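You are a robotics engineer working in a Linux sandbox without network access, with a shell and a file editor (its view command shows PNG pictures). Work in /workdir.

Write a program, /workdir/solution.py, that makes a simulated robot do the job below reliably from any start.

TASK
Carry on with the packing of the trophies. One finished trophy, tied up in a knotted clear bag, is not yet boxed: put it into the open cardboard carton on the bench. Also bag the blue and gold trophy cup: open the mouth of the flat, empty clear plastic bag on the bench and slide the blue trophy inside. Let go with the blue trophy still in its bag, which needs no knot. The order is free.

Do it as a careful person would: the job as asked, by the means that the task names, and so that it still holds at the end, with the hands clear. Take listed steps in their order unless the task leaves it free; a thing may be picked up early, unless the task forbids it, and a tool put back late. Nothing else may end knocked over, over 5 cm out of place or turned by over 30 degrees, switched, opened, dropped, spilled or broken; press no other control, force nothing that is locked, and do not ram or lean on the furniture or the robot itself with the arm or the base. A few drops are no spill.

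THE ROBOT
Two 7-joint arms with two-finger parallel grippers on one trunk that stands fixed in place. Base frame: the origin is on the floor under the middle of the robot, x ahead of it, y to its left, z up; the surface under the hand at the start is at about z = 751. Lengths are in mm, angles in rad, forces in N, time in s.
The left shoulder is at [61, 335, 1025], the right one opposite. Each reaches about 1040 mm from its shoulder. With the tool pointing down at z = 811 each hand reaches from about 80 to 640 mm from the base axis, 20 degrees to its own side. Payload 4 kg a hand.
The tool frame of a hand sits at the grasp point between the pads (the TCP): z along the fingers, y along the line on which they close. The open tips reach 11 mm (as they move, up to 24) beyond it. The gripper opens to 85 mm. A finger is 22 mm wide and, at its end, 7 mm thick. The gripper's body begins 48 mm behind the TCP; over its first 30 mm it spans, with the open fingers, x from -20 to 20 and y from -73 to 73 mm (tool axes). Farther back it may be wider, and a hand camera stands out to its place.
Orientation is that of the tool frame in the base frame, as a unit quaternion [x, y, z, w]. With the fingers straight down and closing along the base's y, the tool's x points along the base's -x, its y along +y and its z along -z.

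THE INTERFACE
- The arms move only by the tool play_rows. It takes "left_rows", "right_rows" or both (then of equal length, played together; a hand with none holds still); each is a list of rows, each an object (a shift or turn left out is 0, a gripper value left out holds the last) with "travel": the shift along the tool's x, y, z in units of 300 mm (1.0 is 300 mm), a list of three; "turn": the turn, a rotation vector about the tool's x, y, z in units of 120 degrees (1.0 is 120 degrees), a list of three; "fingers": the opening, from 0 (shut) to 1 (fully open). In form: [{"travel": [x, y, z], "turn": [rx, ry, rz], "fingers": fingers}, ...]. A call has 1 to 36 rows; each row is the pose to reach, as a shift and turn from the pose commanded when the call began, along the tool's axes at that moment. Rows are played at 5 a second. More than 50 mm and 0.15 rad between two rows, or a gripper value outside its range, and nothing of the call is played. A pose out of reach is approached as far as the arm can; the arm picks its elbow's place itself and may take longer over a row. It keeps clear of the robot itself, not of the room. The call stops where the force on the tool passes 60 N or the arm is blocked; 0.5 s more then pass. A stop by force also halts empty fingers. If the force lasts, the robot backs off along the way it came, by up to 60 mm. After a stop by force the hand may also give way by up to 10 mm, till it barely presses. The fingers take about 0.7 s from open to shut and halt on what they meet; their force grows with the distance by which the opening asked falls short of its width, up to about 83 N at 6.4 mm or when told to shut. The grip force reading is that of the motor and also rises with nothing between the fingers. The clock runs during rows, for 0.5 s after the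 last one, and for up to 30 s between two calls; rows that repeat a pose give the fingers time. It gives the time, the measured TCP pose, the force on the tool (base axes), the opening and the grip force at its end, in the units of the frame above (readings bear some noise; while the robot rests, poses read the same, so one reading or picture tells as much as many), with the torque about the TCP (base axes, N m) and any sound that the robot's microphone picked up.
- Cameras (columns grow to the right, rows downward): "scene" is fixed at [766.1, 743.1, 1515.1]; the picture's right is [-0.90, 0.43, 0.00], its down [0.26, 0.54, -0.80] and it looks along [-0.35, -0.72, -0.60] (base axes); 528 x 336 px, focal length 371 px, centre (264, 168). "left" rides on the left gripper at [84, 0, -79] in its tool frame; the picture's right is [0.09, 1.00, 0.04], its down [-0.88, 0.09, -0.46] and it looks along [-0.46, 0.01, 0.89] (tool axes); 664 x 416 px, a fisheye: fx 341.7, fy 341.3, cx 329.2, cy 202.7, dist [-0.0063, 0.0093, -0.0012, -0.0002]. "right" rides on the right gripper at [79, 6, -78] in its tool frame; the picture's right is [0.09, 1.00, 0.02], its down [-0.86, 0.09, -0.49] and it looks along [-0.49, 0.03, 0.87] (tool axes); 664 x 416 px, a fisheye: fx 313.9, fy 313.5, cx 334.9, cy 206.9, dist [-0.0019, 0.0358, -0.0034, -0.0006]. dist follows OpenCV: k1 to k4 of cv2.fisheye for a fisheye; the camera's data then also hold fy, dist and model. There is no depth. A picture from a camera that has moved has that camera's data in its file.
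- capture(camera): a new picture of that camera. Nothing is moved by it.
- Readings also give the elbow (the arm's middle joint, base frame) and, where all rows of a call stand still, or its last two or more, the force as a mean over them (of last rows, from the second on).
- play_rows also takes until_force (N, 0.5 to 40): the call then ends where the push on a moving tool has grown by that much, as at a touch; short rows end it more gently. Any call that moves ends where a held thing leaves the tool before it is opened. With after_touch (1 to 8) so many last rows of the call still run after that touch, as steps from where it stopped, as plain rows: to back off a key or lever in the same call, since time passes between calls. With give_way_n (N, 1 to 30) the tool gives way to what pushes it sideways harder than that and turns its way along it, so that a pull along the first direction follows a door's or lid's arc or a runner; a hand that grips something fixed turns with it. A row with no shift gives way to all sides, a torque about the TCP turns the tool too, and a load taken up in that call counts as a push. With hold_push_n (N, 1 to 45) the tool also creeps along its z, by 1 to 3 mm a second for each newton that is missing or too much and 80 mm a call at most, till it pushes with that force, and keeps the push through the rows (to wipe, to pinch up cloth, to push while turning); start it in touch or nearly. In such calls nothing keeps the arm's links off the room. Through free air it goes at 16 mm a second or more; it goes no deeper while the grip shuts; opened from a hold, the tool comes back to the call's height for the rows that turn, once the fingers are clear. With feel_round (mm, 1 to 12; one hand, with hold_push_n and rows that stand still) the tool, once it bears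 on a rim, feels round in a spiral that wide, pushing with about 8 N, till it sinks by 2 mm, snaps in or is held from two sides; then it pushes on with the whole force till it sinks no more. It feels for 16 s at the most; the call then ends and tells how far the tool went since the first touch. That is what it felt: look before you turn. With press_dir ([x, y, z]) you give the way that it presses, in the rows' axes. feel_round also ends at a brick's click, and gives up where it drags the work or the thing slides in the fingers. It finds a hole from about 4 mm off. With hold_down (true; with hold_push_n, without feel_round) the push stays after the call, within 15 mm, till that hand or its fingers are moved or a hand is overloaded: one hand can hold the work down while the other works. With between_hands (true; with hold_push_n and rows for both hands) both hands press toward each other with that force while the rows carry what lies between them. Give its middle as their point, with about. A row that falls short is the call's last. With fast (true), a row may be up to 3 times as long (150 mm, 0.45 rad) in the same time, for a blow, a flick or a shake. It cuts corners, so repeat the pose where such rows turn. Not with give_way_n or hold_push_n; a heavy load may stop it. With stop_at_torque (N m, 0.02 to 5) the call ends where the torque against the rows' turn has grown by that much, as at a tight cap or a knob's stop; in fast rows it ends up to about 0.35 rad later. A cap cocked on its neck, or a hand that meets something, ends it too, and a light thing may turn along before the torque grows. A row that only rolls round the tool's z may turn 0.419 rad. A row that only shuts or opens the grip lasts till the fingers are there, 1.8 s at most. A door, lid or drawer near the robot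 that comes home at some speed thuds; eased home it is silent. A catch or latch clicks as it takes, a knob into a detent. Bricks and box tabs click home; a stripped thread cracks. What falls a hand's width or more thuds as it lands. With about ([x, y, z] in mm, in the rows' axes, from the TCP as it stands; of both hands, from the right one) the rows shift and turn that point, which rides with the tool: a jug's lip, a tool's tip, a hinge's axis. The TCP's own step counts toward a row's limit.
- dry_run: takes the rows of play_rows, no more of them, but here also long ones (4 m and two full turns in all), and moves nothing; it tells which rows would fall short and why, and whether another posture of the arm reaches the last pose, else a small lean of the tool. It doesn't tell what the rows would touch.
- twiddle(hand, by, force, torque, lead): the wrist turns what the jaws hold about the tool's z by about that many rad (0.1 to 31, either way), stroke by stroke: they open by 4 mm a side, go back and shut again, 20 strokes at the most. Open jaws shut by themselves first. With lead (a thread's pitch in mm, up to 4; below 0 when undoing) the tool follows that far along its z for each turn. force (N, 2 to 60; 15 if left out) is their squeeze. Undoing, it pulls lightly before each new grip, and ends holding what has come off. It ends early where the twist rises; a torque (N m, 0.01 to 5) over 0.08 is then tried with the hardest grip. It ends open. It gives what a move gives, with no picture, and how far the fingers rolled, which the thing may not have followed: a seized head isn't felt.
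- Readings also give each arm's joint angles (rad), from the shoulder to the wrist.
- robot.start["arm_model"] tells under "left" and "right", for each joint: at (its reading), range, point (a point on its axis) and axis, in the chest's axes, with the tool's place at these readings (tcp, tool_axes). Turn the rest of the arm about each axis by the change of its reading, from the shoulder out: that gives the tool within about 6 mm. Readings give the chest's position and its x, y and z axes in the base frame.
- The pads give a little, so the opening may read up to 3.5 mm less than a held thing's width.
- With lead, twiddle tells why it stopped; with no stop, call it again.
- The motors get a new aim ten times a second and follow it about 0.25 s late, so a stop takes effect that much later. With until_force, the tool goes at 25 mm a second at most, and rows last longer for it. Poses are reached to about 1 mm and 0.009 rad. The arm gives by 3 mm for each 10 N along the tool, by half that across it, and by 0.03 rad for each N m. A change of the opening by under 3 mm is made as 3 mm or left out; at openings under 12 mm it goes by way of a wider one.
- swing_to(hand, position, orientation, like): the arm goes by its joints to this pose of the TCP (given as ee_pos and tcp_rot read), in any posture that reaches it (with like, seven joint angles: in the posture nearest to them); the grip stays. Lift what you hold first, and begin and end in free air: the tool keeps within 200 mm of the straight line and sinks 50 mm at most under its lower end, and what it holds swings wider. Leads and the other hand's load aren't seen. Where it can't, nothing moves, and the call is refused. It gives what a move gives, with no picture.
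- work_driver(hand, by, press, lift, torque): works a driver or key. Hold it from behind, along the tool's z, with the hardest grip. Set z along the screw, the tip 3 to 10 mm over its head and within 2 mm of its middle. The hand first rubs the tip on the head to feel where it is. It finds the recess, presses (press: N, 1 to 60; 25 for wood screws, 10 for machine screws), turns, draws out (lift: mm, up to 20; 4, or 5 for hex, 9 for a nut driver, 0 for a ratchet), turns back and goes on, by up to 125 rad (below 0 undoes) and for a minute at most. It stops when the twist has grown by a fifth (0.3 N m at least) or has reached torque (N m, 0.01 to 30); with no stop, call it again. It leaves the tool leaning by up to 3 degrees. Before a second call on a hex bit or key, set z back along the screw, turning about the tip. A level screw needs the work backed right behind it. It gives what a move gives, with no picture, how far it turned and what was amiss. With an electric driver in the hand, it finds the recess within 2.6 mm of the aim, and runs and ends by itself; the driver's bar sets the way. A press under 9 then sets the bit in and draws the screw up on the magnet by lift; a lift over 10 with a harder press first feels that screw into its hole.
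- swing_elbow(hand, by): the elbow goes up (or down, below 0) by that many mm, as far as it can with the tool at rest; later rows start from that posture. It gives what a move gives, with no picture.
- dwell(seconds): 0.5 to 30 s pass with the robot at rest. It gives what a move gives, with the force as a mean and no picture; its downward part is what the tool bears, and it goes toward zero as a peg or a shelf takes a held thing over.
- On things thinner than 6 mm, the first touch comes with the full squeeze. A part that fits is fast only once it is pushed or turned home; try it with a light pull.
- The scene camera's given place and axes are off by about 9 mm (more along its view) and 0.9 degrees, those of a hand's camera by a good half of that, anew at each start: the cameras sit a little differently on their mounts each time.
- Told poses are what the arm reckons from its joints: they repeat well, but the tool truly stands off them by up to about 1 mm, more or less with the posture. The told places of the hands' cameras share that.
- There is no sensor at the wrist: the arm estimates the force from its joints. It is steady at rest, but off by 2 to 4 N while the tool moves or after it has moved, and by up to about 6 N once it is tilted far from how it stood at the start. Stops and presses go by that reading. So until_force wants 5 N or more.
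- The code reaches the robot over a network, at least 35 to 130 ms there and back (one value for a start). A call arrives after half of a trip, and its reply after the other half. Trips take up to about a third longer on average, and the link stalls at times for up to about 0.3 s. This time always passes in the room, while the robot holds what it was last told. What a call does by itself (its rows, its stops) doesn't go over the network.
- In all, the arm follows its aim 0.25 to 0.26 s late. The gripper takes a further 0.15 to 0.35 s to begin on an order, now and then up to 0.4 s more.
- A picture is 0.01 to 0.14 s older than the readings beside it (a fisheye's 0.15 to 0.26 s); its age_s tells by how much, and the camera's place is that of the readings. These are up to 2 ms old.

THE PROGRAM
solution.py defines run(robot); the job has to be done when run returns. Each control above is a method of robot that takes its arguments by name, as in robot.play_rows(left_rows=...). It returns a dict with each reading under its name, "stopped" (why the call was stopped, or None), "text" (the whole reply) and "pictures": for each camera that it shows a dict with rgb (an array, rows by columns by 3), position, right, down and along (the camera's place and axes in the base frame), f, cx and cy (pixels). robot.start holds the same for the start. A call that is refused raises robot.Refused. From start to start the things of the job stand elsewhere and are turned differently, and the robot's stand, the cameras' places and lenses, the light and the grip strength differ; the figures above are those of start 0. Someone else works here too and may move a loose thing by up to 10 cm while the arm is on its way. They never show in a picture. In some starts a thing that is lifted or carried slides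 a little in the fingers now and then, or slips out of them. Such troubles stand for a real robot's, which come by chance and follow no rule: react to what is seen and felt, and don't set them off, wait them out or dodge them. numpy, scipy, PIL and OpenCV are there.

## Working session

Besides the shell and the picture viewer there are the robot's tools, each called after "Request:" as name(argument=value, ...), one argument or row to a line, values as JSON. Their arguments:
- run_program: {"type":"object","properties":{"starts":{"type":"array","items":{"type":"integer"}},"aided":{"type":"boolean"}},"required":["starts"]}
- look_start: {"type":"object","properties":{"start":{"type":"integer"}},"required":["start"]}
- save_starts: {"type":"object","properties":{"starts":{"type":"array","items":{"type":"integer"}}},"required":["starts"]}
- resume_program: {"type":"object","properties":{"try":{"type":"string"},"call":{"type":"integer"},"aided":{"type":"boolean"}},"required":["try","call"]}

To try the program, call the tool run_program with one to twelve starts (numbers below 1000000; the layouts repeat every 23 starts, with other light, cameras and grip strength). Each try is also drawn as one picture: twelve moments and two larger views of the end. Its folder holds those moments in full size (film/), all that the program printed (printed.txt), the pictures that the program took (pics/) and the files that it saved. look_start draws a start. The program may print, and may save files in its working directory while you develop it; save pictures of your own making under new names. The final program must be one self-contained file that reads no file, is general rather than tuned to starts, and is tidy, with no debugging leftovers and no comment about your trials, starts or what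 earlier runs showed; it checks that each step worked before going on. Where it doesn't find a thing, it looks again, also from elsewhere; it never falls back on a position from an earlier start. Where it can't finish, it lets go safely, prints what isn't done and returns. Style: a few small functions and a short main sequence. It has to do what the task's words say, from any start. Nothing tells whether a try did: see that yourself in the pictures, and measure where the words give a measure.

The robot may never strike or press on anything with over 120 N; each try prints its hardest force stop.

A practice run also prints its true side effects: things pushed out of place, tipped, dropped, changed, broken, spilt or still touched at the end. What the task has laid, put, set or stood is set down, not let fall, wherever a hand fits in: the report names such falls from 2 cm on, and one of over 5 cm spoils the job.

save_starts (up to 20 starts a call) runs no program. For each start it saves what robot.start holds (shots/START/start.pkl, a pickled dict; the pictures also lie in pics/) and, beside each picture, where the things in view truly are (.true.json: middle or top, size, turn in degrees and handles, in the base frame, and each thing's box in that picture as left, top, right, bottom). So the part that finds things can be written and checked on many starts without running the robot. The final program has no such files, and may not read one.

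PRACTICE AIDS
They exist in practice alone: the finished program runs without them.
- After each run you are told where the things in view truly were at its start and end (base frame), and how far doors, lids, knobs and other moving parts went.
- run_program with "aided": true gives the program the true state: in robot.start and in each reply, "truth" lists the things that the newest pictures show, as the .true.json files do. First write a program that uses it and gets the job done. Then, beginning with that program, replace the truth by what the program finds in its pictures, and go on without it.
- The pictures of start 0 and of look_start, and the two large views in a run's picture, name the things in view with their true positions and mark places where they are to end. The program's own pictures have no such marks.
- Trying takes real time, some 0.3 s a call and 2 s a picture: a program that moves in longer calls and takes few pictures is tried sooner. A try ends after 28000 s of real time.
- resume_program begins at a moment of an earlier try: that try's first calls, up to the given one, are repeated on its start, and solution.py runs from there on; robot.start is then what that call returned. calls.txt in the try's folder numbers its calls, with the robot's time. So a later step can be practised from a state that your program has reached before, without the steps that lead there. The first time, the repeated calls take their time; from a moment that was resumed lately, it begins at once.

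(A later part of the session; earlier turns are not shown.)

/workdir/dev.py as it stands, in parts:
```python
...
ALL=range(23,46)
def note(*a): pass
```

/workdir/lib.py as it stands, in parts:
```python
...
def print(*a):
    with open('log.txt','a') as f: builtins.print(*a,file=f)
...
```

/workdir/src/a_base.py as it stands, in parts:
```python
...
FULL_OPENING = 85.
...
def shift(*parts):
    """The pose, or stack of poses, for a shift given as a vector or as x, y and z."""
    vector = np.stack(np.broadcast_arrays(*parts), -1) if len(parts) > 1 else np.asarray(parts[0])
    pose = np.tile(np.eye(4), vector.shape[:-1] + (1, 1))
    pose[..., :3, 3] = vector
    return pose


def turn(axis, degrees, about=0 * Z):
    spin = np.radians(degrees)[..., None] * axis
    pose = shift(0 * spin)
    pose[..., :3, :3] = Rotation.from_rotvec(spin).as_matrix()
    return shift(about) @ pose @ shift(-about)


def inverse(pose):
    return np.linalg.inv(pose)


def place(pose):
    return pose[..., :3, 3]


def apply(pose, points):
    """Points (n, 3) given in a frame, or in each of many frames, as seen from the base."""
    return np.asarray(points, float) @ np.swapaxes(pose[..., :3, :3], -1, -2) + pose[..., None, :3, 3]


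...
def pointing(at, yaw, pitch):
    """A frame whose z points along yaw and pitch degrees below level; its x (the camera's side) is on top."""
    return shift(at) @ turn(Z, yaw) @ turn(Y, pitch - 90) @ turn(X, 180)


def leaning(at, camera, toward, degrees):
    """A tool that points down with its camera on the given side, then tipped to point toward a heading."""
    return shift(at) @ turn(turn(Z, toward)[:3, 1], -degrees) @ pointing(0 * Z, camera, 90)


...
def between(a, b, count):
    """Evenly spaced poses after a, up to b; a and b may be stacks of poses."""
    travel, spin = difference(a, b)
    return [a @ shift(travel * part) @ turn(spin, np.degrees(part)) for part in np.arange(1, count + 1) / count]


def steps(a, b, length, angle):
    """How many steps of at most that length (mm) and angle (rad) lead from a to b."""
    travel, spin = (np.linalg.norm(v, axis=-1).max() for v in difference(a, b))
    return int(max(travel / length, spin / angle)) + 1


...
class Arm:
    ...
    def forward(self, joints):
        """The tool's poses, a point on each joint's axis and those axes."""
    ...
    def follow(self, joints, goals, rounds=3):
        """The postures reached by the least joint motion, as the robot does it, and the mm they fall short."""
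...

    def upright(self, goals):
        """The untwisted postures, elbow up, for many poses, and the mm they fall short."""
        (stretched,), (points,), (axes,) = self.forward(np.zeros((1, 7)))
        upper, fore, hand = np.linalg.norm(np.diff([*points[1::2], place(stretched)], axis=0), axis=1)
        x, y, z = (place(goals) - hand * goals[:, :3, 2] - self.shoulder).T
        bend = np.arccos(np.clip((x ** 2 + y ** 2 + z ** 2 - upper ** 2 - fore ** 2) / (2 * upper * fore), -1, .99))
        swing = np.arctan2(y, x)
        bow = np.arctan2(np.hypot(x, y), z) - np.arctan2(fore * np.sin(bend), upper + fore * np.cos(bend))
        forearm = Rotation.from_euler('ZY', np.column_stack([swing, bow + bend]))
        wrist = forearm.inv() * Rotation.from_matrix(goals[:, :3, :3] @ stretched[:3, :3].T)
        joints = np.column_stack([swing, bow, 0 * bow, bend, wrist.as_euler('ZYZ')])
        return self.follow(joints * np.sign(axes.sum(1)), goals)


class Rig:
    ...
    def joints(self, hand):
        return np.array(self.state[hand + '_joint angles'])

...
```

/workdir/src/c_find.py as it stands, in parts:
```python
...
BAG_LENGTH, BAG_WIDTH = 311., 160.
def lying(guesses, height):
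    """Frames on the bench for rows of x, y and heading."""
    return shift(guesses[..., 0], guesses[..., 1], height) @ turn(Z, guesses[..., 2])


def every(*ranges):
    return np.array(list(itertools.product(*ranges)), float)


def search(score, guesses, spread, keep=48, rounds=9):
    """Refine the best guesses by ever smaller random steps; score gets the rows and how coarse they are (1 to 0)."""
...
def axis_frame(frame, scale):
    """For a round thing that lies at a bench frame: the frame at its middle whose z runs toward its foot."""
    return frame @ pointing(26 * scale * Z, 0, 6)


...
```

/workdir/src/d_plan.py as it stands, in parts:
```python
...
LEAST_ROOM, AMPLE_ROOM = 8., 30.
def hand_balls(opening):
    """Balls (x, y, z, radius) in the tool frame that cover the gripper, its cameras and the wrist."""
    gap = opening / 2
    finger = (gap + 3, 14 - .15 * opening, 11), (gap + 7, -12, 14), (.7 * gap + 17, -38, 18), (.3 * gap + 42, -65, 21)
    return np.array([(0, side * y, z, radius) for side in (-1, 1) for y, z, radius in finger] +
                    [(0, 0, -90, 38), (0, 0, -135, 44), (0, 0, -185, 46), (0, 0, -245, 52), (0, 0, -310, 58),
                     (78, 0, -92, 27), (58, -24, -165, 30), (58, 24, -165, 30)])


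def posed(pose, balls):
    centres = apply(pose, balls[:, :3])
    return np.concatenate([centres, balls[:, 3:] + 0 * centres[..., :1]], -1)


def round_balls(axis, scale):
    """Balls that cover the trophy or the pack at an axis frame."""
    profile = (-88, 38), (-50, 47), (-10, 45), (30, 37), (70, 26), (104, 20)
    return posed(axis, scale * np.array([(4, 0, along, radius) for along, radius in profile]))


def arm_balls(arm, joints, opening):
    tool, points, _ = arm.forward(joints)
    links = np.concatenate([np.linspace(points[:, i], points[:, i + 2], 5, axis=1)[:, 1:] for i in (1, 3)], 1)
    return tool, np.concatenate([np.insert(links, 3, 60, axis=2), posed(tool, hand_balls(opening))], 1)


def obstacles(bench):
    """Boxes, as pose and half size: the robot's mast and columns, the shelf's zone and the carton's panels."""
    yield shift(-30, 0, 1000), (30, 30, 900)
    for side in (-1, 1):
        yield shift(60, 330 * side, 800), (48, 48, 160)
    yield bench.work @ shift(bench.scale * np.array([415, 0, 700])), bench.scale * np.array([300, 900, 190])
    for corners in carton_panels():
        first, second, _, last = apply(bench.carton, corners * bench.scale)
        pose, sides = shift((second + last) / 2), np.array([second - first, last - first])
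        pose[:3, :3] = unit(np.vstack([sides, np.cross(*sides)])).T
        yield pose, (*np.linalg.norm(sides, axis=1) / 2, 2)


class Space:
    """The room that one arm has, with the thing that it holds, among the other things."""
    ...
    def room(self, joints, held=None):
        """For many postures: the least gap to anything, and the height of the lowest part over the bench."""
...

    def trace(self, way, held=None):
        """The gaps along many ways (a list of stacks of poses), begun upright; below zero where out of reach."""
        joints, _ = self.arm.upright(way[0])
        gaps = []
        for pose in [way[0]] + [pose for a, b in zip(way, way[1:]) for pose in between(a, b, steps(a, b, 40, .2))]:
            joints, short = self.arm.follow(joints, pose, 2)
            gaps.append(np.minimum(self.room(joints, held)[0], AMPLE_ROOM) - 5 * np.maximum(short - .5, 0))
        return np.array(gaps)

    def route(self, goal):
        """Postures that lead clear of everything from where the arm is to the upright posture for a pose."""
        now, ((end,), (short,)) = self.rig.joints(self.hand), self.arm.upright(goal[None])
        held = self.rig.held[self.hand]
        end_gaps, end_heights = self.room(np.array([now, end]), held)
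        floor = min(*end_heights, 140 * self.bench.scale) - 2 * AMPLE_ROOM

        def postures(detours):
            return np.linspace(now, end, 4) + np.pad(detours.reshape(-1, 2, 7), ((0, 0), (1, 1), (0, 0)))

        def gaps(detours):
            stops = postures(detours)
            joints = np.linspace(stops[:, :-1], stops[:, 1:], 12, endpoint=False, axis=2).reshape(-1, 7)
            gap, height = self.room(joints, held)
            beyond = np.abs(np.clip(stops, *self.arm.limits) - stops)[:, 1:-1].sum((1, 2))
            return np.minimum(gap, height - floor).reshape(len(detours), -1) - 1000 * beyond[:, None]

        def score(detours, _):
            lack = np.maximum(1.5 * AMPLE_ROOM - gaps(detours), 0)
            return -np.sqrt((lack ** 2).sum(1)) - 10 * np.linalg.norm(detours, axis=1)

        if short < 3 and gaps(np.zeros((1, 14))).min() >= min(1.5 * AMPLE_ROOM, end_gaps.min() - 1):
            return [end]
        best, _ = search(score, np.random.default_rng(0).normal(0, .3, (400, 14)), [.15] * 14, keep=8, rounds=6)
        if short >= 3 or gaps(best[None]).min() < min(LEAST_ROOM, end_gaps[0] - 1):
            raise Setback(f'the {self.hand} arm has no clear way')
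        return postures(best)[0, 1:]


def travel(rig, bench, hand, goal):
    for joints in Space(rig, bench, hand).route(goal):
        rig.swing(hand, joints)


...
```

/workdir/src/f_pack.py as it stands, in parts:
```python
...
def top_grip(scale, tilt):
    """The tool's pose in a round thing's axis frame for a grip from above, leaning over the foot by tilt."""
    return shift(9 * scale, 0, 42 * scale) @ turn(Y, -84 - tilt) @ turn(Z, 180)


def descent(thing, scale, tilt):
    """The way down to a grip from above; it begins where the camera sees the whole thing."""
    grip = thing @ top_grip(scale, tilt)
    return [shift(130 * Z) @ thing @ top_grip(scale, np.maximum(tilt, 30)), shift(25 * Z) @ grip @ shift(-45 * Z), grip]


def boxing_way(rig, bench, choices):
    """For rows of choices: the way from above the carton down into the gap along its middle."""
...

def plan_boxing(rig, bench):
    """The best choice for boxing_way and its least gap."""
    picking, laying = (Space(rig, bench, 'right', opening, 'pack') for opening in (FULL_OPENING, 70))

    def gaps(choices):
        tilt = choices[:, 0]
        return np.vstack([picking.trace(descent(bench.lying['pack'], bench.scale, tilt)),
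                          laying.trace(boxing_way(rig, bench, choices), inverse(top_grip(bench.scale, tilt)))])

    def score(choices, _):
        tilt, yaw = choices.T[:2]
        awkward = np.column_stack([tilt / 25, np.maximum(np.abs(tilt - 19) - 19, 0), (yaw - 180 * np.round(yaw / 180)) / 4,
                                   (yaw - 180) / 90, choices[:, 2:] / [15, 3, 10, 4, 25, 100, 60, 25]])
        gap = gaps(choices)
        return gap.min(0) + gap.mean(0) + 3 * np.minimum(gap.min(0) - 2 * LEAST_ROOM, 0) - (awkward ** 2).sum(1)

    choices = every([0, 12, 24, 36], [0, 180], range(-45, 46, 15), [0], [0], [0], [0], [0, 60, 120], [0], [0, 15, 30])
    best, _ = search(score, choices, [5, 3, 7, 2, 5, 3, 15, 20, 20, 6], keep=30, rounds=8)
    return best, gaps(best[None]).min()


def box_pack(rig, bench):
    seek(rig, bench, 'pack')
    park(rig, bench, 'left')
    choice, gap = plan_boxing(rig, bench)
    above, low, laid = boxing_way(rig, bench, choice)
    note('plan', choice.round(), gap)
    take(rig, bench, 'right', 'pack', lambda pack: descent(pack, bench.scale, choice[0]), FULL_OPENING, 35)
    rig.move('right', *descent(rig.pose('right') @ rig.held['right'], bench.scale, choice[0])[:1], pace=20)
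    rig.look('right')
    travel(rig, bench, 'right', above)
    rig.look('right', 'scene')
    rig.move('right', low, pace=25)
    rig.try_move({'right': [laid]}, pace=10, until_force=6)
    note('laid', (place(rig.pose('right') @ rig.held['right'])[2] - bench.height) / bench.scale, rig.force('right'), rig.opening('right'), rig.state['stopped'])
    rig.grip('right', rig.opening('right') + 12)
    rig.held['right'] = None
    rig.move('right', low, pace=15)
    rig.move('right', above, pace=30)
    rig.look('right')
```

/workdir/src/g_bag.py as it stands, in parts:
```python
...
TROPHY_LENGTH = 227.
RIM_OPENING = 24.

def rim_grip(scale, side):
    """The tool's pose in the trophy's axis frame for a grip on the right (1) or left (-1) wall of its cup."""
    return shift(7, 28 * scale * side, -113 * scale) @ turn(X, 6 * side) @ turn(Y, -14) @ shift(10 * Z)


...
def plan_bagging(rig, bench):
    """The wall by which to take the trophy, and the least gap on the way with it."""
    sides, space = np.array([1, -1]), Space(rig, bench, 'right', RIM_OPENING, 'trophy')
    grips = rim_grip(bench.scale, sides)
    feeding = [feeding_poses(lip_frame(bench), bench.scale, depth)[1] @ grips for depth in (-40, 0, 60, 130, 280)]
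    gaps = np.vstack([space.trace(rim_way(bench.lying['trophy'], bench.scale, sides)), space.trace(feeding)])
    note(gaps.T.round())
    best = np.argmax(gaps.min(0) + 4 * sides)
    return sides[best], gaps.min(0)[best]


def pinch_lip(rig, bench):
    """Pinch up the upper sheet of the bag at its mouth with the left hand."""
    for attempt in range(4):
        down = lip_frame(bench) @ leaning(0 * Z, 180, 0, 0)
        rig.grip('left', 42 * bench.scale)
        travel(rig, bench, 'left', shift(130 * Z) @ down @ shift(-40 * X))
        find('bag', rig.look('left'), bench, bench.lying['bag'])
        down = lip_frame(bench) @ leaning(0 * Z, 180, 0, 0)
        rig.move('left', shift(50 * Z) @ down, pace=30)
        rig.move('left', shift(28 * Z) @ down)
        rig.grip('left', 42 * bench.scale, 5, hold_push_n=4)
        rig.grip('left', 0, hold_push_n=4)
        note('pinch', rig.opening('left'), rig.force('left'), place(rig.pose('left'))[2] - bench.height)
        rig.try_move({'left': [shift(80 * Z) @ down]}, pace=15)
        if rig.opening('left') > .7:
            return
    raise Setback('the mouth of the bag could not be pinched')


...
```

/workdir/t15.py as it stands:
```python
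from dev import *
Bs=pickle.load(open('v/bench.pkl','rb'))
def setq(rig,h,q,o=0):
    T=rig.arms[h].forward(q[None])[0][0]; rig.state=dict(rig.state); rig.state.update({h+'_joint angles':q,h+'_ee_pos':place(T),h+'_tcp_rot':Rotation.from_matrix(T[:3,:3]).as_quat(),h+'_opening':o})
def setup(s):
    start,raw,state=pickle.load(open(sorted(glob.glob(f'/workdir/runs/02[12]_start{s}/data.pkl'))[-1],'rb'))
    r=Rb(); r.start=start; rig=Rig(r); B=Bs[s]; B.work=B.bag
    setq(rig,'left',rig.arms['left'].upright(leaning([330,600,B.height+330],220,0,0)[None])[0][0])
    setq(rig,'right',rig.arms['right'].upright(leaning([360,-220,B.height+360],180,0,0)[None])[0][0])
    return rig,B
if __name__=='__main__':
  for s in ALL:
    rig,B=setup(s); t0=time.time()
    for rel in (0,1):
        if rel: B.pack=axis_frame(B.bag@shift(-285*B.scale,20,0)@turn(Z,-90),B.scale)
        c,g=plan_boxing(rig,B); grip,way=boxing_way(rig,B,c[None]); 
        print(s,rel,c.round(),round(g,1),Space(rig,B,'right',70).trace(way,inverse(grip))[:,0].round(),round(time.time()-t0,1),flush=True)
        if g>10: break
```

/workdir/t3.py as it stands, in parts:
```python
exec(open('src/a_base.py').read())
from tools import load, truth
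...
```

```bash
cd /workdir && python - <<'EOF'
s=open('src/a_base.py').read()
s=s.replace('''    def upright(self, goals):
        """The untwisted postures, elbow up, for many poses, and the mm they fall short."""''','''    def upright(self, goals, cocked=False):
        """For many poses: the untwisted postures, elbow up and wrist bent down or cocked up, and the mm they fall short."""''')
s=s.replace('''        return self.follow(joints * np.sign''','''        if cocked:
            joints[:, 4:] = joints[:, 4:] * [1, -1, 1] - np.pi * np.sign(joints[:, 4:]) * [1, 0, 1]
        return self.follow(joints * np.sign''')
open('src/a_base.py','w').write(s)
s=open('src/d_plan.py').read()
s=s.replace("def trace(self, way, held=None):","def trace(self, way, held=None, cocked=False):").replace("upright(way[0])","upright(way[0], cocked)")
s=s.replace("def route(self, goal):","def route(self, goal, cocked):").replace("upright(goal[None])","upright(goal[None], cocked)")
s=s.replace("def travel(rig, bench, hand, goal):","def travel(rig, bench, hand, goal, cocked=False):").replace(".route(goal)",".route(goal, cocked)")
s=s.replace("np.insert(links, 3, 60, axis=2)","np.insert(links, 3, [50, 50, 50, 60] * 2, axis=2)").replace("(30, 30, 900)","(24, 24, 900)")
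open('src/d_plan.py','w').write(s)
s=open('src/g_bag.py').read()
s=s.replace("bench.scale, sides)), space.trace(feeding)])","bench.scale, sides), cocked=True), space.trace(feeding, cocked=True)])")
open('src/g_bag.py','w').write(s)
EOF
cat > t16.py <<'EOF'
from t15 import *
import dev
dev.note=print
def why(sp,q,held):
    tool,balls=arm_balls(sp.arm,q,sp.opening)
    if held is not None: balls=np.concatenate([balls,round_balls(tool@held,sp.bench.scale)],1)
    b=balls[0]; o=[]
    for j,(I,h) in enumerate(sp.boxes):
        d=np.linalg.norm(np.maximum(np.abs(apply(I,b[:,:3]))-h,0),axis=1)-b[:,3]
        if d.min()<18: o.append((j,int(d.argmin()),round(d.min())))
    z=b[:,2]-b[:,3]-sp.bench.height
    return o,'low',round(z[:24].min()),q[0]
if __name__=='__main__':
  for s in ALL:
    rig,B=setup(s); B.lying=dict(bag=B.bag,trophy=B.trophy,pack=axis_frame(B.bag@shift(-285*B.scale,20,0)@turn(Z,-90),B.scale))
    if s in (27,44,33):
        c,g=plan_boxing(rig,B); print(s,c.round(),round(g,1))
        sp=Space(rig,B,'right',70,'pack')
        for p in boxing_way(rig,B,c):
            q,sh=sp.arm.upright(p[None]); print(why(sp,q,inverse(top_grip(B.scale,c[0]))),sh)
    del B.lying['pack']
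    print(s,*plan_bagging(rig,B))
EOF
python t16.py
```

```text
[[ -4. -14.  -3.  16.  18.  26.  30.  30.  30.  30.  30.  30.  30.  30.  30.  30.]
 [ 30.  30.  30.  30.  30.  30.  30.  30.  30.  30.  23.  28.  30.  30.  30.  30.]]
23 -1 23.25717405775167
[[30. 30. 30. 30. 30. 30. 30. 30. 30. 30. 30. 30. 30. 30. 30. 30.]
 [30. 30. 30. 30. 30. 30. 30. 30. 30. 30. 30. 30. 30. 30. 30. 30.]]
24 1 30.0
[[30. 30. 30. 30. 30. 30. 30. 30. 30. 30. 30. 30. 30. 30. 30. 30.]
 [30. 30. 30. 30. 30. 30. 30. 30. 30. 30. 30. 30. 30. 30. 30. 30.]]
25 1 30.0
[[30. 30. 30. 30. 30. 30. 30. 30. 30. 30. 30. 30. 30. 30. 30. 30.]
 [30. 30. 30. 30. 30. 30. 30. 30. 30. 30. 30. 30. 30. 30. 30. 30.]]
26 1 30.0
27 [ 12.  -5.  31.  -0.   3.   9. -20. -15. -17.  25.] 16.2
([], 'low', 208, array([-0.24,  0.88, -0.  ,  0.36, -0.08,  0.9 ,  1.34])) [0.]
([], 'low', 93, array([-0.25,  1.17, -0.  ,  0.3 , -0.06,  1.1 ,  1.35])) [0.48]
([(4, 22, 17), (5, 6, 16)], 'low', 19, array([-0.25,  1.18, -0.  ,  0.52, -0.07,  0.87,  1.37])) [0.]
[[30. 30. 30. 30. 30. 30. 30. 30. 30. 30. 30. 30. 30. 30. 30. 30.]
 [30. 30. 30. 30. 30. 30. 30. 30. 30. 30. 30. 30. 30. 30. 30. 30.]]
27 1 30.0
[[30. 30. 30. 30. 30. 30. 30. 30. 30. 30. 30. 30. 30. 30. 30. 30.]
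 [30. 30. 30. 30. 30. 30. 30. 30. 30. 30. 30. 30. 30. 30. 30. 30.]]
28 1 30.0
[[30. 30. 30. 30. 30. 30. 30. 30. 30. 30. 30. 30. 30. 30. 30. 30.]
 [30. 30. 30. 30. 30. 30. 30. 30. 30. 30. 30. 30. 30. 30. 30. 30.]]
29 1 30.0
[[-44. -28. -14.  -8.  -7.  -5.   4.  -2.  -6.   1.  10.  30.  30.  30.  30.  30.]
 [ 30.  30.  30.  30.  30.  30.  20.  15.  11.  15.  18.  23.  13.  26.  30.  30.]]
30 -1 11.029959709939384
[[30. 30. 30. 30. 30. 30. 30. 30. 30. 30. 30. 30. 30. 30. 30. 30.]
 [30. 30. 30. 30. 30. 30. 30. 30. 30. 30. 30. 30. 30. 30. 30. 30.]]
31 1 30.0
[[-40. -44. -40. -38. -30. -44.  30.  30.  30.  30.  27.  30.  30.  30.  30.  30.]
 [ 30.  30.  30.  30.  30.  30.  30.  30.  30.  24.  17.  21.  27.  30.  30.  30.]]
32 -1 16.628536681528573
33 [ 22. 182.  11.   1.  -0.   2.   6.  15.   9.  26.] 20.4
([], 'low', 189, array([-0.33,  0.68, -0.  ,  0.39, -0.34,  1.29,  1.13])) [0.]
([], 'low', 101, array([-0.28,  0.97,  0.  ,  0.56, -0.24,  1.26,  1.11])) [0.]
([], 'low', 26, array([-0.28,  1.  ,  0.  ,  0.76, -0.27,  1.05,  1.17])) [0.]
[[30. 30. 30. 30. 30. 30. 30. 30. 30. 30. 30. 30. 30. 30. 30. 30.]
 [30. 30. 30. 30. 30. 30. 30. 30. 30. 30. 30. 30. 30. 30. 30. 30.]]
33 1 30.0
[[30. 30. 30. 30. 30. 30. 30. 30. 30. 30. 30. 30. 29. 30. 30. 30.]
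 [30. 30. 30. 30. 30. 30. 30. 30. 29. 27. 12. 10. 14. 30. 30. 30.]]
34 1 28.62031009155112
[[30. 30. 30. 30. 30. 30. 30. 30. 30. 30. 25. 30. 30. 30. 30. 30.]
 [30. 30. 30. 30. 30. 30. 30. 30. 28. 10.  2.  5. 11. 30. 30. 30.]]
35 1 24.73625376199891
[[30. 30. 30. 30. 30. 30. 30. 30. 30. 30. 30. 30. 30. 30. 30. 30.]
 [30. 30. 30. 30. 30. 30. 30. 30. 30. 24. 10. 14. 20. 30. 30. 30.]]
36 1 30.0
[[30. 30. 30. 30. 30. 30. 29. 23. 18. 26. 30. 30. 30. 30. 30. 30.]
 [30. 30. 30. 30. 30. 30. 30. 27. 22. 24. 20. 14. 11. 27. 30. 30.]]
37 1 18.455578851297332
[[30. 30. 30. 30. 30. 30. 30. 30. 30. 30. 30. 30. 30. 30. 30. 30.]
 [30. 30. 30. 30. 30. 30. 30. 30. 30. 30. 30. 30. 30. 30. 30. 30.]]
38 1 30.0
[[30. 30. 30. 30. 30. 30. 30. 30. 30. 30. 30. 30. 30. 30. 30. 30.]
 [30. 30. 30. 30. 30. 30. 30. 30. 30. 30. 30. 30. 30. 30. 30. 30.]]
39 1 30.0
[[30. 30. 30. 30. 30. 30. 30. 30. 30. 30. 30. 30. 30. 30. 30. 30.]
 [30. 30. 30. 30. 30. 30. 30. 30. 30. 30. 21. 26. 30. 30. 30. 30.]]
40 1 30.0
[[-17. -15. -26.  -4. -11. -21.  30.  30.  30.  30.  30.  30.  30.  30.  30.  24.]
 [ 18.  30.  30.  30.  30.  23.  30.  30.  30.  30.  30.  30.  30.  30.  30.  30.]]
41 -1 17.64582494222156
[[-18. -16. -16. -15. -20.   0.  14.   8.   3.  11.  20.  30.  24.  30.  30.  30.]
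 [ 30.  30.  30.  30.  30.  30.  25.  20.  15.  16.  14.   6.   5.  22.  30.  30.]]
42 -1 5.442543095500696
[[30. 30. 30. 30. 30. 30. 30. 30. 30. 30. 23. 28. 30. 30. 30. 30.]
 [30. 30. 30. 30. 30. 30. 30. 30. 25. 11. -3. -1.  4. 22. 30. 30.]]
43 1 23.199784740029088
44 [24.  1. -9. -8.  2.  5. -7.  7.  0. 31.] 16.3
([], 'low', 198, array([-0.04,  0.52, -0.  ,  0.66,  0.27,  1.18, -1.23])) [0.]
([], 'low', 112, array([-0.07,  0.9 , -0.  ,  0.64,  0.18,  1.35, -1.17])) [0.]
([(9, 6, 17), (11, 6, 16)], 'low', 37, array([-0.07,  0.92, -0.  ,  0.83,  0.19,  1.13, -1.21])) [0.]
[[-151.  -59.   14.   21.   20.   19.   30.   30.   30.   30.   30.   30.   30.   30.   30.   30.]
 [  30.   30.   30.   30.   30.   30.   30.   30.   30.   30.   30.   30.   30.   30.   30.   30.]]
44 -1 30.0
[[30. 30. 30. 30. 30. 30. 30. 30. 30. 30. 30. 30. 30. 30. 30. 30.]
 [30. 30. 30. 30. 30. 30. 30. 30. 30. 30. 30. 30. 30. 30. 30. 30.]]
45 1 30.0
```

```bash
cd /workdir && python - <<'EOF'
s=open('src/a_base.py').read()
s=s.replace('''    def upright(self, goals, cocked=False):
        """For many poses: the untwisted postures, elbow up and wrist bent down or cocked up, and the mm they fall short."""''','''    def upright(self, goals):
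        """The untwisted postures, elbow up, for many poses, and the mm they fall short."""''')
s=s.replace('''        if cocked:
            joints[:, 4:] = joints[:, 4:] * [1, -1, 1] - np.pi * np.sign(joints[:, 4:]) * [1, 0, 1]
''','')
open('src/a_base.py','w').write(s)
s=open('src/d_plan.py').read()
s=s.replace(", cocked=False","").replace(", cocked","")
s=s.replace("""[(0, 0, -90, 38), (0, 0, -135, 44), (0, 0, -185, 46), (0, 0, -245, 52), (0, 0, -310, 58),
                     (78, 0, -92, 27),""","""[(0, 0, -back, 40 + back / 50) for back in range(95, 280, 36)] +
                    [(78, 0, -92, 27),""")
a=s.index("    tool, points, _ = arm.forward(joints)"); b=s.index("def obstacles")
s=s[:a]+'''    """The tool's poses and the balls that cover the whole arm, for many postures."""
    tool, points, axes = arm.forward(joints)
    shoulder, elbow, wrist = np.swapaxes(points[:, 1::2], 0, 1)
    centres = [*np.linspace(shoulder, elbow, 5)[1:], *np.linspace(elbow, wrist, 9)[1:-1],
               wrist - 18 * axes[:, 5], wrist + 18 * axes[:, 5]]
    links = np.insert(np.stack(centres, 1), 3, [55, 55, 55, 68, 60, 54, 48, 44, 44, 44, 48, 42, 42], axis=2)
    return tool, np.concatenate([links, posed(tool, hand_balls(opening))], 1)


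'''+s[b:]
a=s.index("    def trace"); b=s.index("    def route")
s=s[:a]+'''    def trace(self, way, held=None, joints=None):
        """The gaps along many ways (a list of stacks of poses), below zero where out of reach, and the last postures."""
        joints, gaps = self.arm.upright(way[0])[0] if joints is None else joints, []
        for pose in [way[0]] + [pose for a, b in zip(way, way[1:]) for pose in between(a, b, steps(a, b, 40, .2))]:
            joints, short = self.arm.follow(joints, pose, 2)
            gaps.append(np.minimum(self.room(joints, held)[0], AMPLE_ROOM) - 5 * np.maximum(short - .5, 0))
        return np.array(gaps), joints

'''+s[b:]
s=s.replace('''def travel(''','''def choose(gaps, awkwardness, choices, spread):
    """The choice that keeps clear best without being awkward, or None if none keeps clear."""
    def score(rows, _):
        gap = gaps(rows)
        return gap.min(0) + gap.mean(0) + 3 * np.minimum(gap.min(0) - 2 * LEAST_ROOM, 0) - (awkwardness(rows) ** 2).sum(1)

    best, _ = search(score, choices, spread, keep=24, rounds=8)
    note('choice', best.round(), gaps(best[None])[:, 0].round())
    return best if gaps(best[None]).min() > LEAST_ROOM else None


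def travel(''')
open('src/d_plan.py','w').write(s)
s=open('src/f_pack.py').read()
a=s.index("def plan_boxing"); b=s.index("def box_pack")
s=s[:a]+'''def plan_boxing(rig, bench):
    picking, laying = (Space(rig, bench, 'right', opening, 'pack') for opening in (FULL_OPENING, 70))

    def gaps(choices):
        tilt = choices[:, 0]
        return np.vstack([picking.trace(descent(bench.lying['pack'], bench.scale, tilt))[0],
                          laying.trace(boxing_way(rig, bench, choices), inverse(top_grip(bench.scale, tilt)))[0]])

    def awkwardness(choices):
        tilt, yaw = choices.T[:2]
        return np.column_stack([tilt / 25, np.maximum(np.abs(tilt - 19) - 19, 0), (yaw - 180 * np.round(yaw / 180)) / 4,
                                (yaw - 180) / 90, choices[:, 2:] / [15, 3, 10, 4, 25, 100, 60, 25]])

    choices = every([0, 12, 24, 36], [0, 180], range(-45, 46, 15), [0], [0], [0], [0], [0, 60, 120], [0], [0, 15, 30])
    return choose(gaps, awkwardness, choices, [5, 3, 7, 2, 5, 3, 15, 20, 20, 6])


'''+s[b:].replace("choice, gap =","choice =").replace("    note('plan', choice.round(), gap)\n","")
open('src/f_pack.py','w').write(s)
s=open('src/g_bag.py').read()
a=s.index("def rim_grip"); b=s.index("def pinch_lip")
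s=s[:a]+'''def rim_grip(scale, choices):
    """The tool's pose in the trophy's axis frame for a grip on the wall of its cup, right (1) or left (-1)."""
    side, roll = choices.T[:2]
    return turn(Z, roll) @ shift(3, 28 * scale * side, -113 * scale) @ turn(X, 5 * side) @ turn(Y, -14) @ shift(10 * Z)


def rim_way(trophy, scale, choices):
    grip = trophy @ rim_grip(scale, choices)
    return [shift(80 * Z) @ grip @ shift(-45 * Z), grip @ shift(-58 * Z), grip]


def lip_frame(bench):
    """The frame on the bench at the place to pinch, just inside the bag's mouth, with x into the bag."""
    return bench.lying['bag'] @ shift(17 - BAG_LENGTH * bench.scale / 2, -2, 0)


def lifted_lip(lip, scale, depth):
    """Where the pinched place is held when the trophy's foot is that far into the mouth."""
    marks = [0, 100, TROPHY_LENGTH * scale + 35, TROPHY_LENGTH * scale + 50]
    return lip @ shift(np.interp(depth, marks, [60, 60, 10, 0]), 0, np.interp(depth, marks, [110, 120, 110, 102]))


def holding_pose(lip, scale, depth):
    lean = np.interp(depth, [0, TROPHY_LENGTH * scale], [10, 22])
    return lifted_lip(lip, scale, depth) @ leaning(0 * Z, 180, 180, lean) @ shift(-24 * Z)


def feeding_frame(lip, scale, depth, choices):
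    """The trophy's axis frame: it dives in under the lifted lip, foot first, and levels out."""
    first_roll, last_roll, skew = choices.T[2:5]
    length = TROPHY_LENGTH * scale
    roll = first_roll + (last_roll - first_roll) * np.clip(depth / length, 0, 1)
    pitch = np.interp(depth, [-40, 0, 60, 130, length + 35], [33, 25, 15, 8, 5])
    below = np.interp(depth, [60, 150], [34, 51 * scale])
    return lifted_lip(lip, scale, depth) @ pointing(0 * Z, skew, pitch) @ shift(-below, 0, depth - 22 - length / 2) @ turn(Z, roll)


def carrying_way(trophy, lip, scale, choices):
    """The trophy's frames from above its place, by way of a detour, to the front of the mouth."""
    ready = feeding_frame(lip, scale, -40, choices)
    lifted = shift(60 * Z) @ trophy + 0 * ready
    halfway = shift(choices[..., 5:8]) @ between(lifted, ready, 2)[0] @ turn(X, choices[..., 8]) @ turn(Y, choices[..., 9])
    return [lifted, halfway, ready]


def plan_bagging(rig, bench):
    scale, lip, trophy, left = bench.scale, lip_frame(bench), bench.lying['trophy'], rig.arms['left']
    free, beside_left = (Space(rig, bench, 'right', RIM_OPENING, 'trophy') for _ in range(2))
    beside_left.balls = np.vstack([free.balls, arm_balls(left, left.upright(holding_pose(lip, scale, 0)[None])[0], 0)[1][0]])

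    def gaps(choices):
        grip = rim_grip(scale, choices)
        picking, joints = free.trace(rim_way(trophy, scale, choices))
        carrying, joints = beside_left.trace(carrying_way(trophy, lip, scale, choices) @ grip, inverse(grip), joints)
        frames = [feeding_frame(lip, scale, depth, choices) for depth in (0, 60, 130, TROPHY_LENGTH * scale + 50)]
        return np.vstack([picking, carrying, free.trace(frames @ grip, None, joints)[0]])

    choices = every([1, -1], [0, 20, 40], [20, 45, 70, 95], [0, 25], [0], [0, 70], [0, 70], [0, 60], [0], [0])
    return choose(gaps, lambda rows: rows[:, 1:] / [25, 60, 25, 2.5, 50, 80, 30, 20, 20], choices,
                  [0, 7, 10, 8, 2, 25, 25, 20, 7, 7])


'''+s[b:]
open('src/g_bag.py','w').write(s)
EOF
cat > t18.py <<'EOF'
from t15 import *
import dev
dev.note=print
for s in ALL:
    rig,B=setup(s); B.lying=dict(bag=B.bag,trophy=B.trophy); t0=time.time()
    print(s,end=' ')
    c=plan_bagging(rig,B)
    if s in(23,35,37,41) and c is not None:
        sp=Space(rig,B,'right',24,'trophy'); k=B.scale; lip=lip_frame(B); g=rim_grip(k,c)
        W=rim_way(B.trophy,k,c)+[f@g for f in carrying_way(B.trophy,lip,k,c)+[feeding_frame(lip,k,d,c) for d in (0,60,130,227*k+50)]]
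        for i in range(len(W)): print('    ',sp.trace([w[None] for w in W[:i+1]])[1],(place(W[i])-310*W[i][:3,2]).round())
        print(time.time()-t0)
EOF
python t18.py
```

```text
23 choice [ -1.  12.  26.   4.   4.  20.  52.  45.   4. -20.] [29. 30. 30. 30. 30. 27. 27. 30. 30. 30. 30. 30. 29. 30. 30. 30. 30. 30. 30. 30. 30. 30. 30. 30. 30. 30. 30.]
     [[-0.76  0.91  0.    1.79 -0.69  1.55  2.62]] [ 398. -654. 1001.]
     [[-0.78  1.08  0.01  1.72 -0.69  1.48  2.7 ]] [ 398. -666.  926.]
     [[-0.72  1.11 -0.03  1.84 -0.76  1.33  2.76]] [ 395. -612.  905.]
     [[-0.72  0.96 -0.03  1.88 -0.75  1.41  2.69]] [ 395. -612.  965.]
     [[-0.07 -0.   -0.23  2.38 -1.23  0.65  1.26]] [ 270. -293. 1219.]
     [[ 0.77  0.43 -0.84  1.95 -1.93 -1.2   0.28]] [ 124.   30. 1226.]
     [[ 0.91  0.58 -0.72  2.07 -1.67 -1.25 -0.04]] [ 114.   30. 1143.]
     [[ 0.99  0.8  -0.55  2.09 -1.43 -1.38 -0.18]] [ 130.   39. 1049.]
     [[ 1.    0.98 -0.41  2.02 -1.26 -1.44 -0.18]] [170.  50. 971.]
     [[ 0.91  1.12 -0.28  1.82 -1.12 -1.35  0.03]] [260.  67. 913.]
5.827615976333618
24 choice [  1.  -6.  16.  31.   0.  21. 105.  52.  12.   1.] [30. 30. 30. 30. 30. 30. 30. 30. 30. 30. 30. 30. 30. 30. 30. 29. 27. 18. 30. 30. 30. 30. 30. 30. 30. 30. 30. 30.]
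25 choice [ -1.  36.   2.  32.   0.  37. 110.  17.  15.   3.] [30. 30. 30. 30. 30. 30. 30. 30. 30. 30. 30. 30. 30. 30. 29. 30.  6. 19. 28. 30. 30. 30. 30. 30. 30. 30. 30. 30.]
26 choice [  1.  10.  17.  -8.  -1.  43.  76.  36.  19. -10.] [30. 30. 30. 30. 30. 30. 30. 30. 30. 30. 30. 30. 30. 29. 28. 29. 27. 26. 30. 30. 30. 30. 30. 30. 30. 30. 30. 30.]
27 choice [ -1.  29.  25.  -4.   8.  33. -25.  53.   2.  -4.] [ 30.  30.  30.  30.  30.  30.  30.  30.  30.  30.  30.  30.  30.  18.   8.  -3. -15. -24.  28.  30.  30.  30.  30.  30.  30.  30.  30.]
28 choice [ -1.  31.   2.  38.   1. 119. 102.   5.  18.  -2.] [30. 30. 30. 30. 30. 30. 30. 30. 30. 30. 19. -1.  4. 13. 19. 19. 13. -7.  7. 26. 30. 30. 30. 30. 30. 30. 30. 30. 30.]
29 choice [ 1.  6. 13. 11.  1. 34. 11. 24. 11. -9.] [30. 30. 30. 30. 30. 30. 30. 30. 30. 30. 30. 29. 30. 29. 30. 30. 29. 30. 30. 30. 30. 30. 30. 30. 30. 30.]
30 choice [ -1.  21.  10.   9.  -2.  65.  94.  27.  27. -17.] [ -2.  26.  30.  30.  30.  17.  -6.   5.   1.  19.  30.  30.  30.  30.  30.  27.  27.  28.  15. -41. -41. -37. -34. -32. -37. -34. -36. -36. -32. -41.]
31 choice [  1.  -3.  -2.  19.  -3.  31. 112.  17.  11.   2.] [30. 30. 30. 30. 30. 30. 30. 30. 30. 30. 30. 30. 30. 30. 29. 30. 20. 27. 30. 30. 30. 30. 30. 30. 30. 30. 30. 30.]
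32 choice [ -1.   2.  10.  19.   3.  31.  16.  34.   9. -18.] [25. 29. 30. 30. 27. 23. 30. 30. 30. 30. 30. 28. 30. 30. 30. 29. 29. 30. 30. 30. 30. 30. 30. 30. 30. 30.]
33 choice [ 1. -3. 10. 19.  0. 27. 53. 12.  3. -0.] [30. 30. 30. 30. 30. 30. 30. 30. 30. 30. 30. 30. 30. 29. 23. 20. 27. 30. 30. 30. 30. 30. 30. 30. 30. 30.]
34 choice [  1.  14.   1. -10.   2.  39.  64.  48.  13.  -5.] [30. 30. 30. 30. 30. 30. 30. 30. 30. 30. 30. 30. 30. 30. 29. 26.  8. 21. 30. 30. 30. 30. 30. 30. 30. 30. 30.]
35 choice [ -1.  13.   9.  11.   1.  43.  -4.  33.  16. -19.] [30. 30. 30. 30. 30. 30. 30. 30. 30. 30. 30. 30. 30. 30. 30. 29. 30. 30. 30. 30. 30. 30. 30. 30. 30. 30.]
     [[-0.74  0.86  0.    2.09 -0.86  1.33  2.76]] [ 342. -586.  990.]
     [[-0.76  1.07  0.01  2.02 -0.87  1.25  2.87]] [ 341. -598.  914.]
     [[-0.69  1.13 -0.06  2.09 -0.99  1.12  2.95]] [ 345. -544.  894.]
     [[-0.69  0.96 -0.06  2.15 -0.96  1.19  2.85]] [ 345. -544.  954.]
     [[-0.04  0.18 -0.18  2.26 -1.11  0.71  1.47]] [ 334. -297. 1201.]
     [[ 1.    0.51 -0.63  1.81 -1.96 -1.17  0.65]] [ 111.   84. 1210.]
     [[ 1.11  0.64 -0.52  1.92 -1.72 -1.18  0.35]] [ 101.   83. 1127.]
     [[ 1.17  0.83 -0.38  1.95 -1.45 -1.24  0.07]] [ 119.   85. 1034.]
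     [[ 1.16  1.   -0.26  1.9  -1.25 -1.29 -0.08]] [158.  89. 959.]
     [[ 1.05  1.13 -0.17  1.73 -1.08 -1.21 -0.09]] [243.  99. 907.]
6.973066806793213
36 choice [ -1.  15.  16.   8.   0.  49.  11.  30.  17. -21.] [30. 30. 30. 30. 30. 30. 30. 30. 30. 30. 30. 30. 29. 28. 30. 29. 29. 29. 30. 30. 30. 30. 30. 30. 30. 30.]
37 choice [  1.   2.  -0.  -7.   1.  74. 131.  16.   7.   1.] [30. 30. 30. 30. 30. 30. 30. 30. 30. 30. 30. 30. 30. 27. 25. 26. 22. 26. 28. 27. 30. 30. 30. 30. 30. 30. 30. 30.]
     [[-0.84  0.69  0.    1.83 -0.72  1.69  2.68]] [ 363. -664. 1096.]
     [[-0.85  0.86  0.01  1.82 -0.7   1.58  2.79]] [ 362. -677. 1020.]
     [[-0.78  0.87 -0.02  1.95 -0.78  1.44  2.84]] [ 365. -622. 1000.]
     [[-0.78  0.72 -0.03  1.95 -0.77  1.54  2.74]] [ 365. -622. 1060.]
     [[-0.1   0.07 -0.39  2.42 -1.85  0.64  2.18]] [ 267. -272. 1198.]
     [[ 0.57  0.27 -1.15  1.82 -2.1  -1.35  1.19]] [  80.    6. 1328.]
     [[ 0.75  0.39 -1.03  2.01 -1.85 -1.37  0.87]] [  71.    6. 1240.]
     [[ 0.88  0.59 -0.84  2.14 -1.54 -1.46  0.59]] [  89.    9. 1141.]
     [[ 0.89  0.79 -0.67  2.17 -1.29 -1.54  0.45]] [ 130.   13. 1058.]
     [[ 0.73  0.94 -0.51  2.   -0.99 -1.41  0.55]] [ 249.   25. 1002.]
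6.584276914596558
38 choice [ -1.  27.  37. -11.   0.  11. -10.  33.  16. -19.] [ 30.  30.  30.  30.  30.  30.  30.  30.  30.  30.  30.  30.  30.  30.  30.  22.  17. -16. -44. -44. -44. -44. -43. -41. -33. -41. -45. -43.]
39 choice [ -1.  50.  34.  26.  -3.  67. 131.   6.  18. -24.] [30. 30. 30. 30. 30. 30. 30. 30. 30. 30. 30. 30. 30. 30. 14. 10.  7.  7.  5.  6.  9. 17. 29. 30. 30. 30. 30. 30. 30. 30. 30.]
40 choice [ -1.  39.  25.   4.   1.  43.  50.  35.   9. -28.] [30. 30. 30. 30. 30. 30. 30. 30. 30. 30. 30. 30. 30. 30. 30. 29. 30. 28. 28. 29. 30. 30. 30. 30. 30. 30. 30.]
41 choice [ -1.  35.  28.  22.   0. -12. 110.  40.  -1. -27.] [ -7. -18.  -0.  -5.  -5. -19. -12.  -8. -15.  -9.   0.  12.  28.  30.  30.  30.  30.  29.  30.  30.  30.  26.  30.  30.  30.  30.  30.  30.  30.]
42 choice [ -1.  32.   4.   8.   0.  55. 120.  24.  14.   3.] [30. 30. 30. 30. 30. 30. 23. 23. 30. 30. 30. 30. 30. 25. 22. 22. 23.  9. 19. 28. 30. 30. 30. 30. 30. 30. 30. 30. 30.]
43 choice [ -1.  23.  -1.   1.  -0.  56. -16.  32.  15. -12.] [30. 30. 30. 30. 30. 30. 30. 30. 30. 30. 30. 30. 30. 30. 30. 30. 30. 30. 30. 30. 30. 30. 30. 30. 30. 30.]
44 choice [ -1.  24.  13.  -1.  -1.  17. 155.  30.  11.   2.] [30. 30. 30. 30. 30. 30. 30. 30. 30. 30. 30. 30. 30. 30. 30. 30. 30. 30. 30. 30. 30. 30. 30. 30. 30. 30. 30. 30. 30. 30.]
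45 choice [ -1.  34.   9.   6.  -0.  62. -73.  15.   7. -21.] [30. 30. 30. 30. 30. 30. 30. 30. 30. 29. 26. 30. 30. 30. 30. 30. 30. 30. 30. 30. 30. 30. 30. 30. 30. 30.]
```

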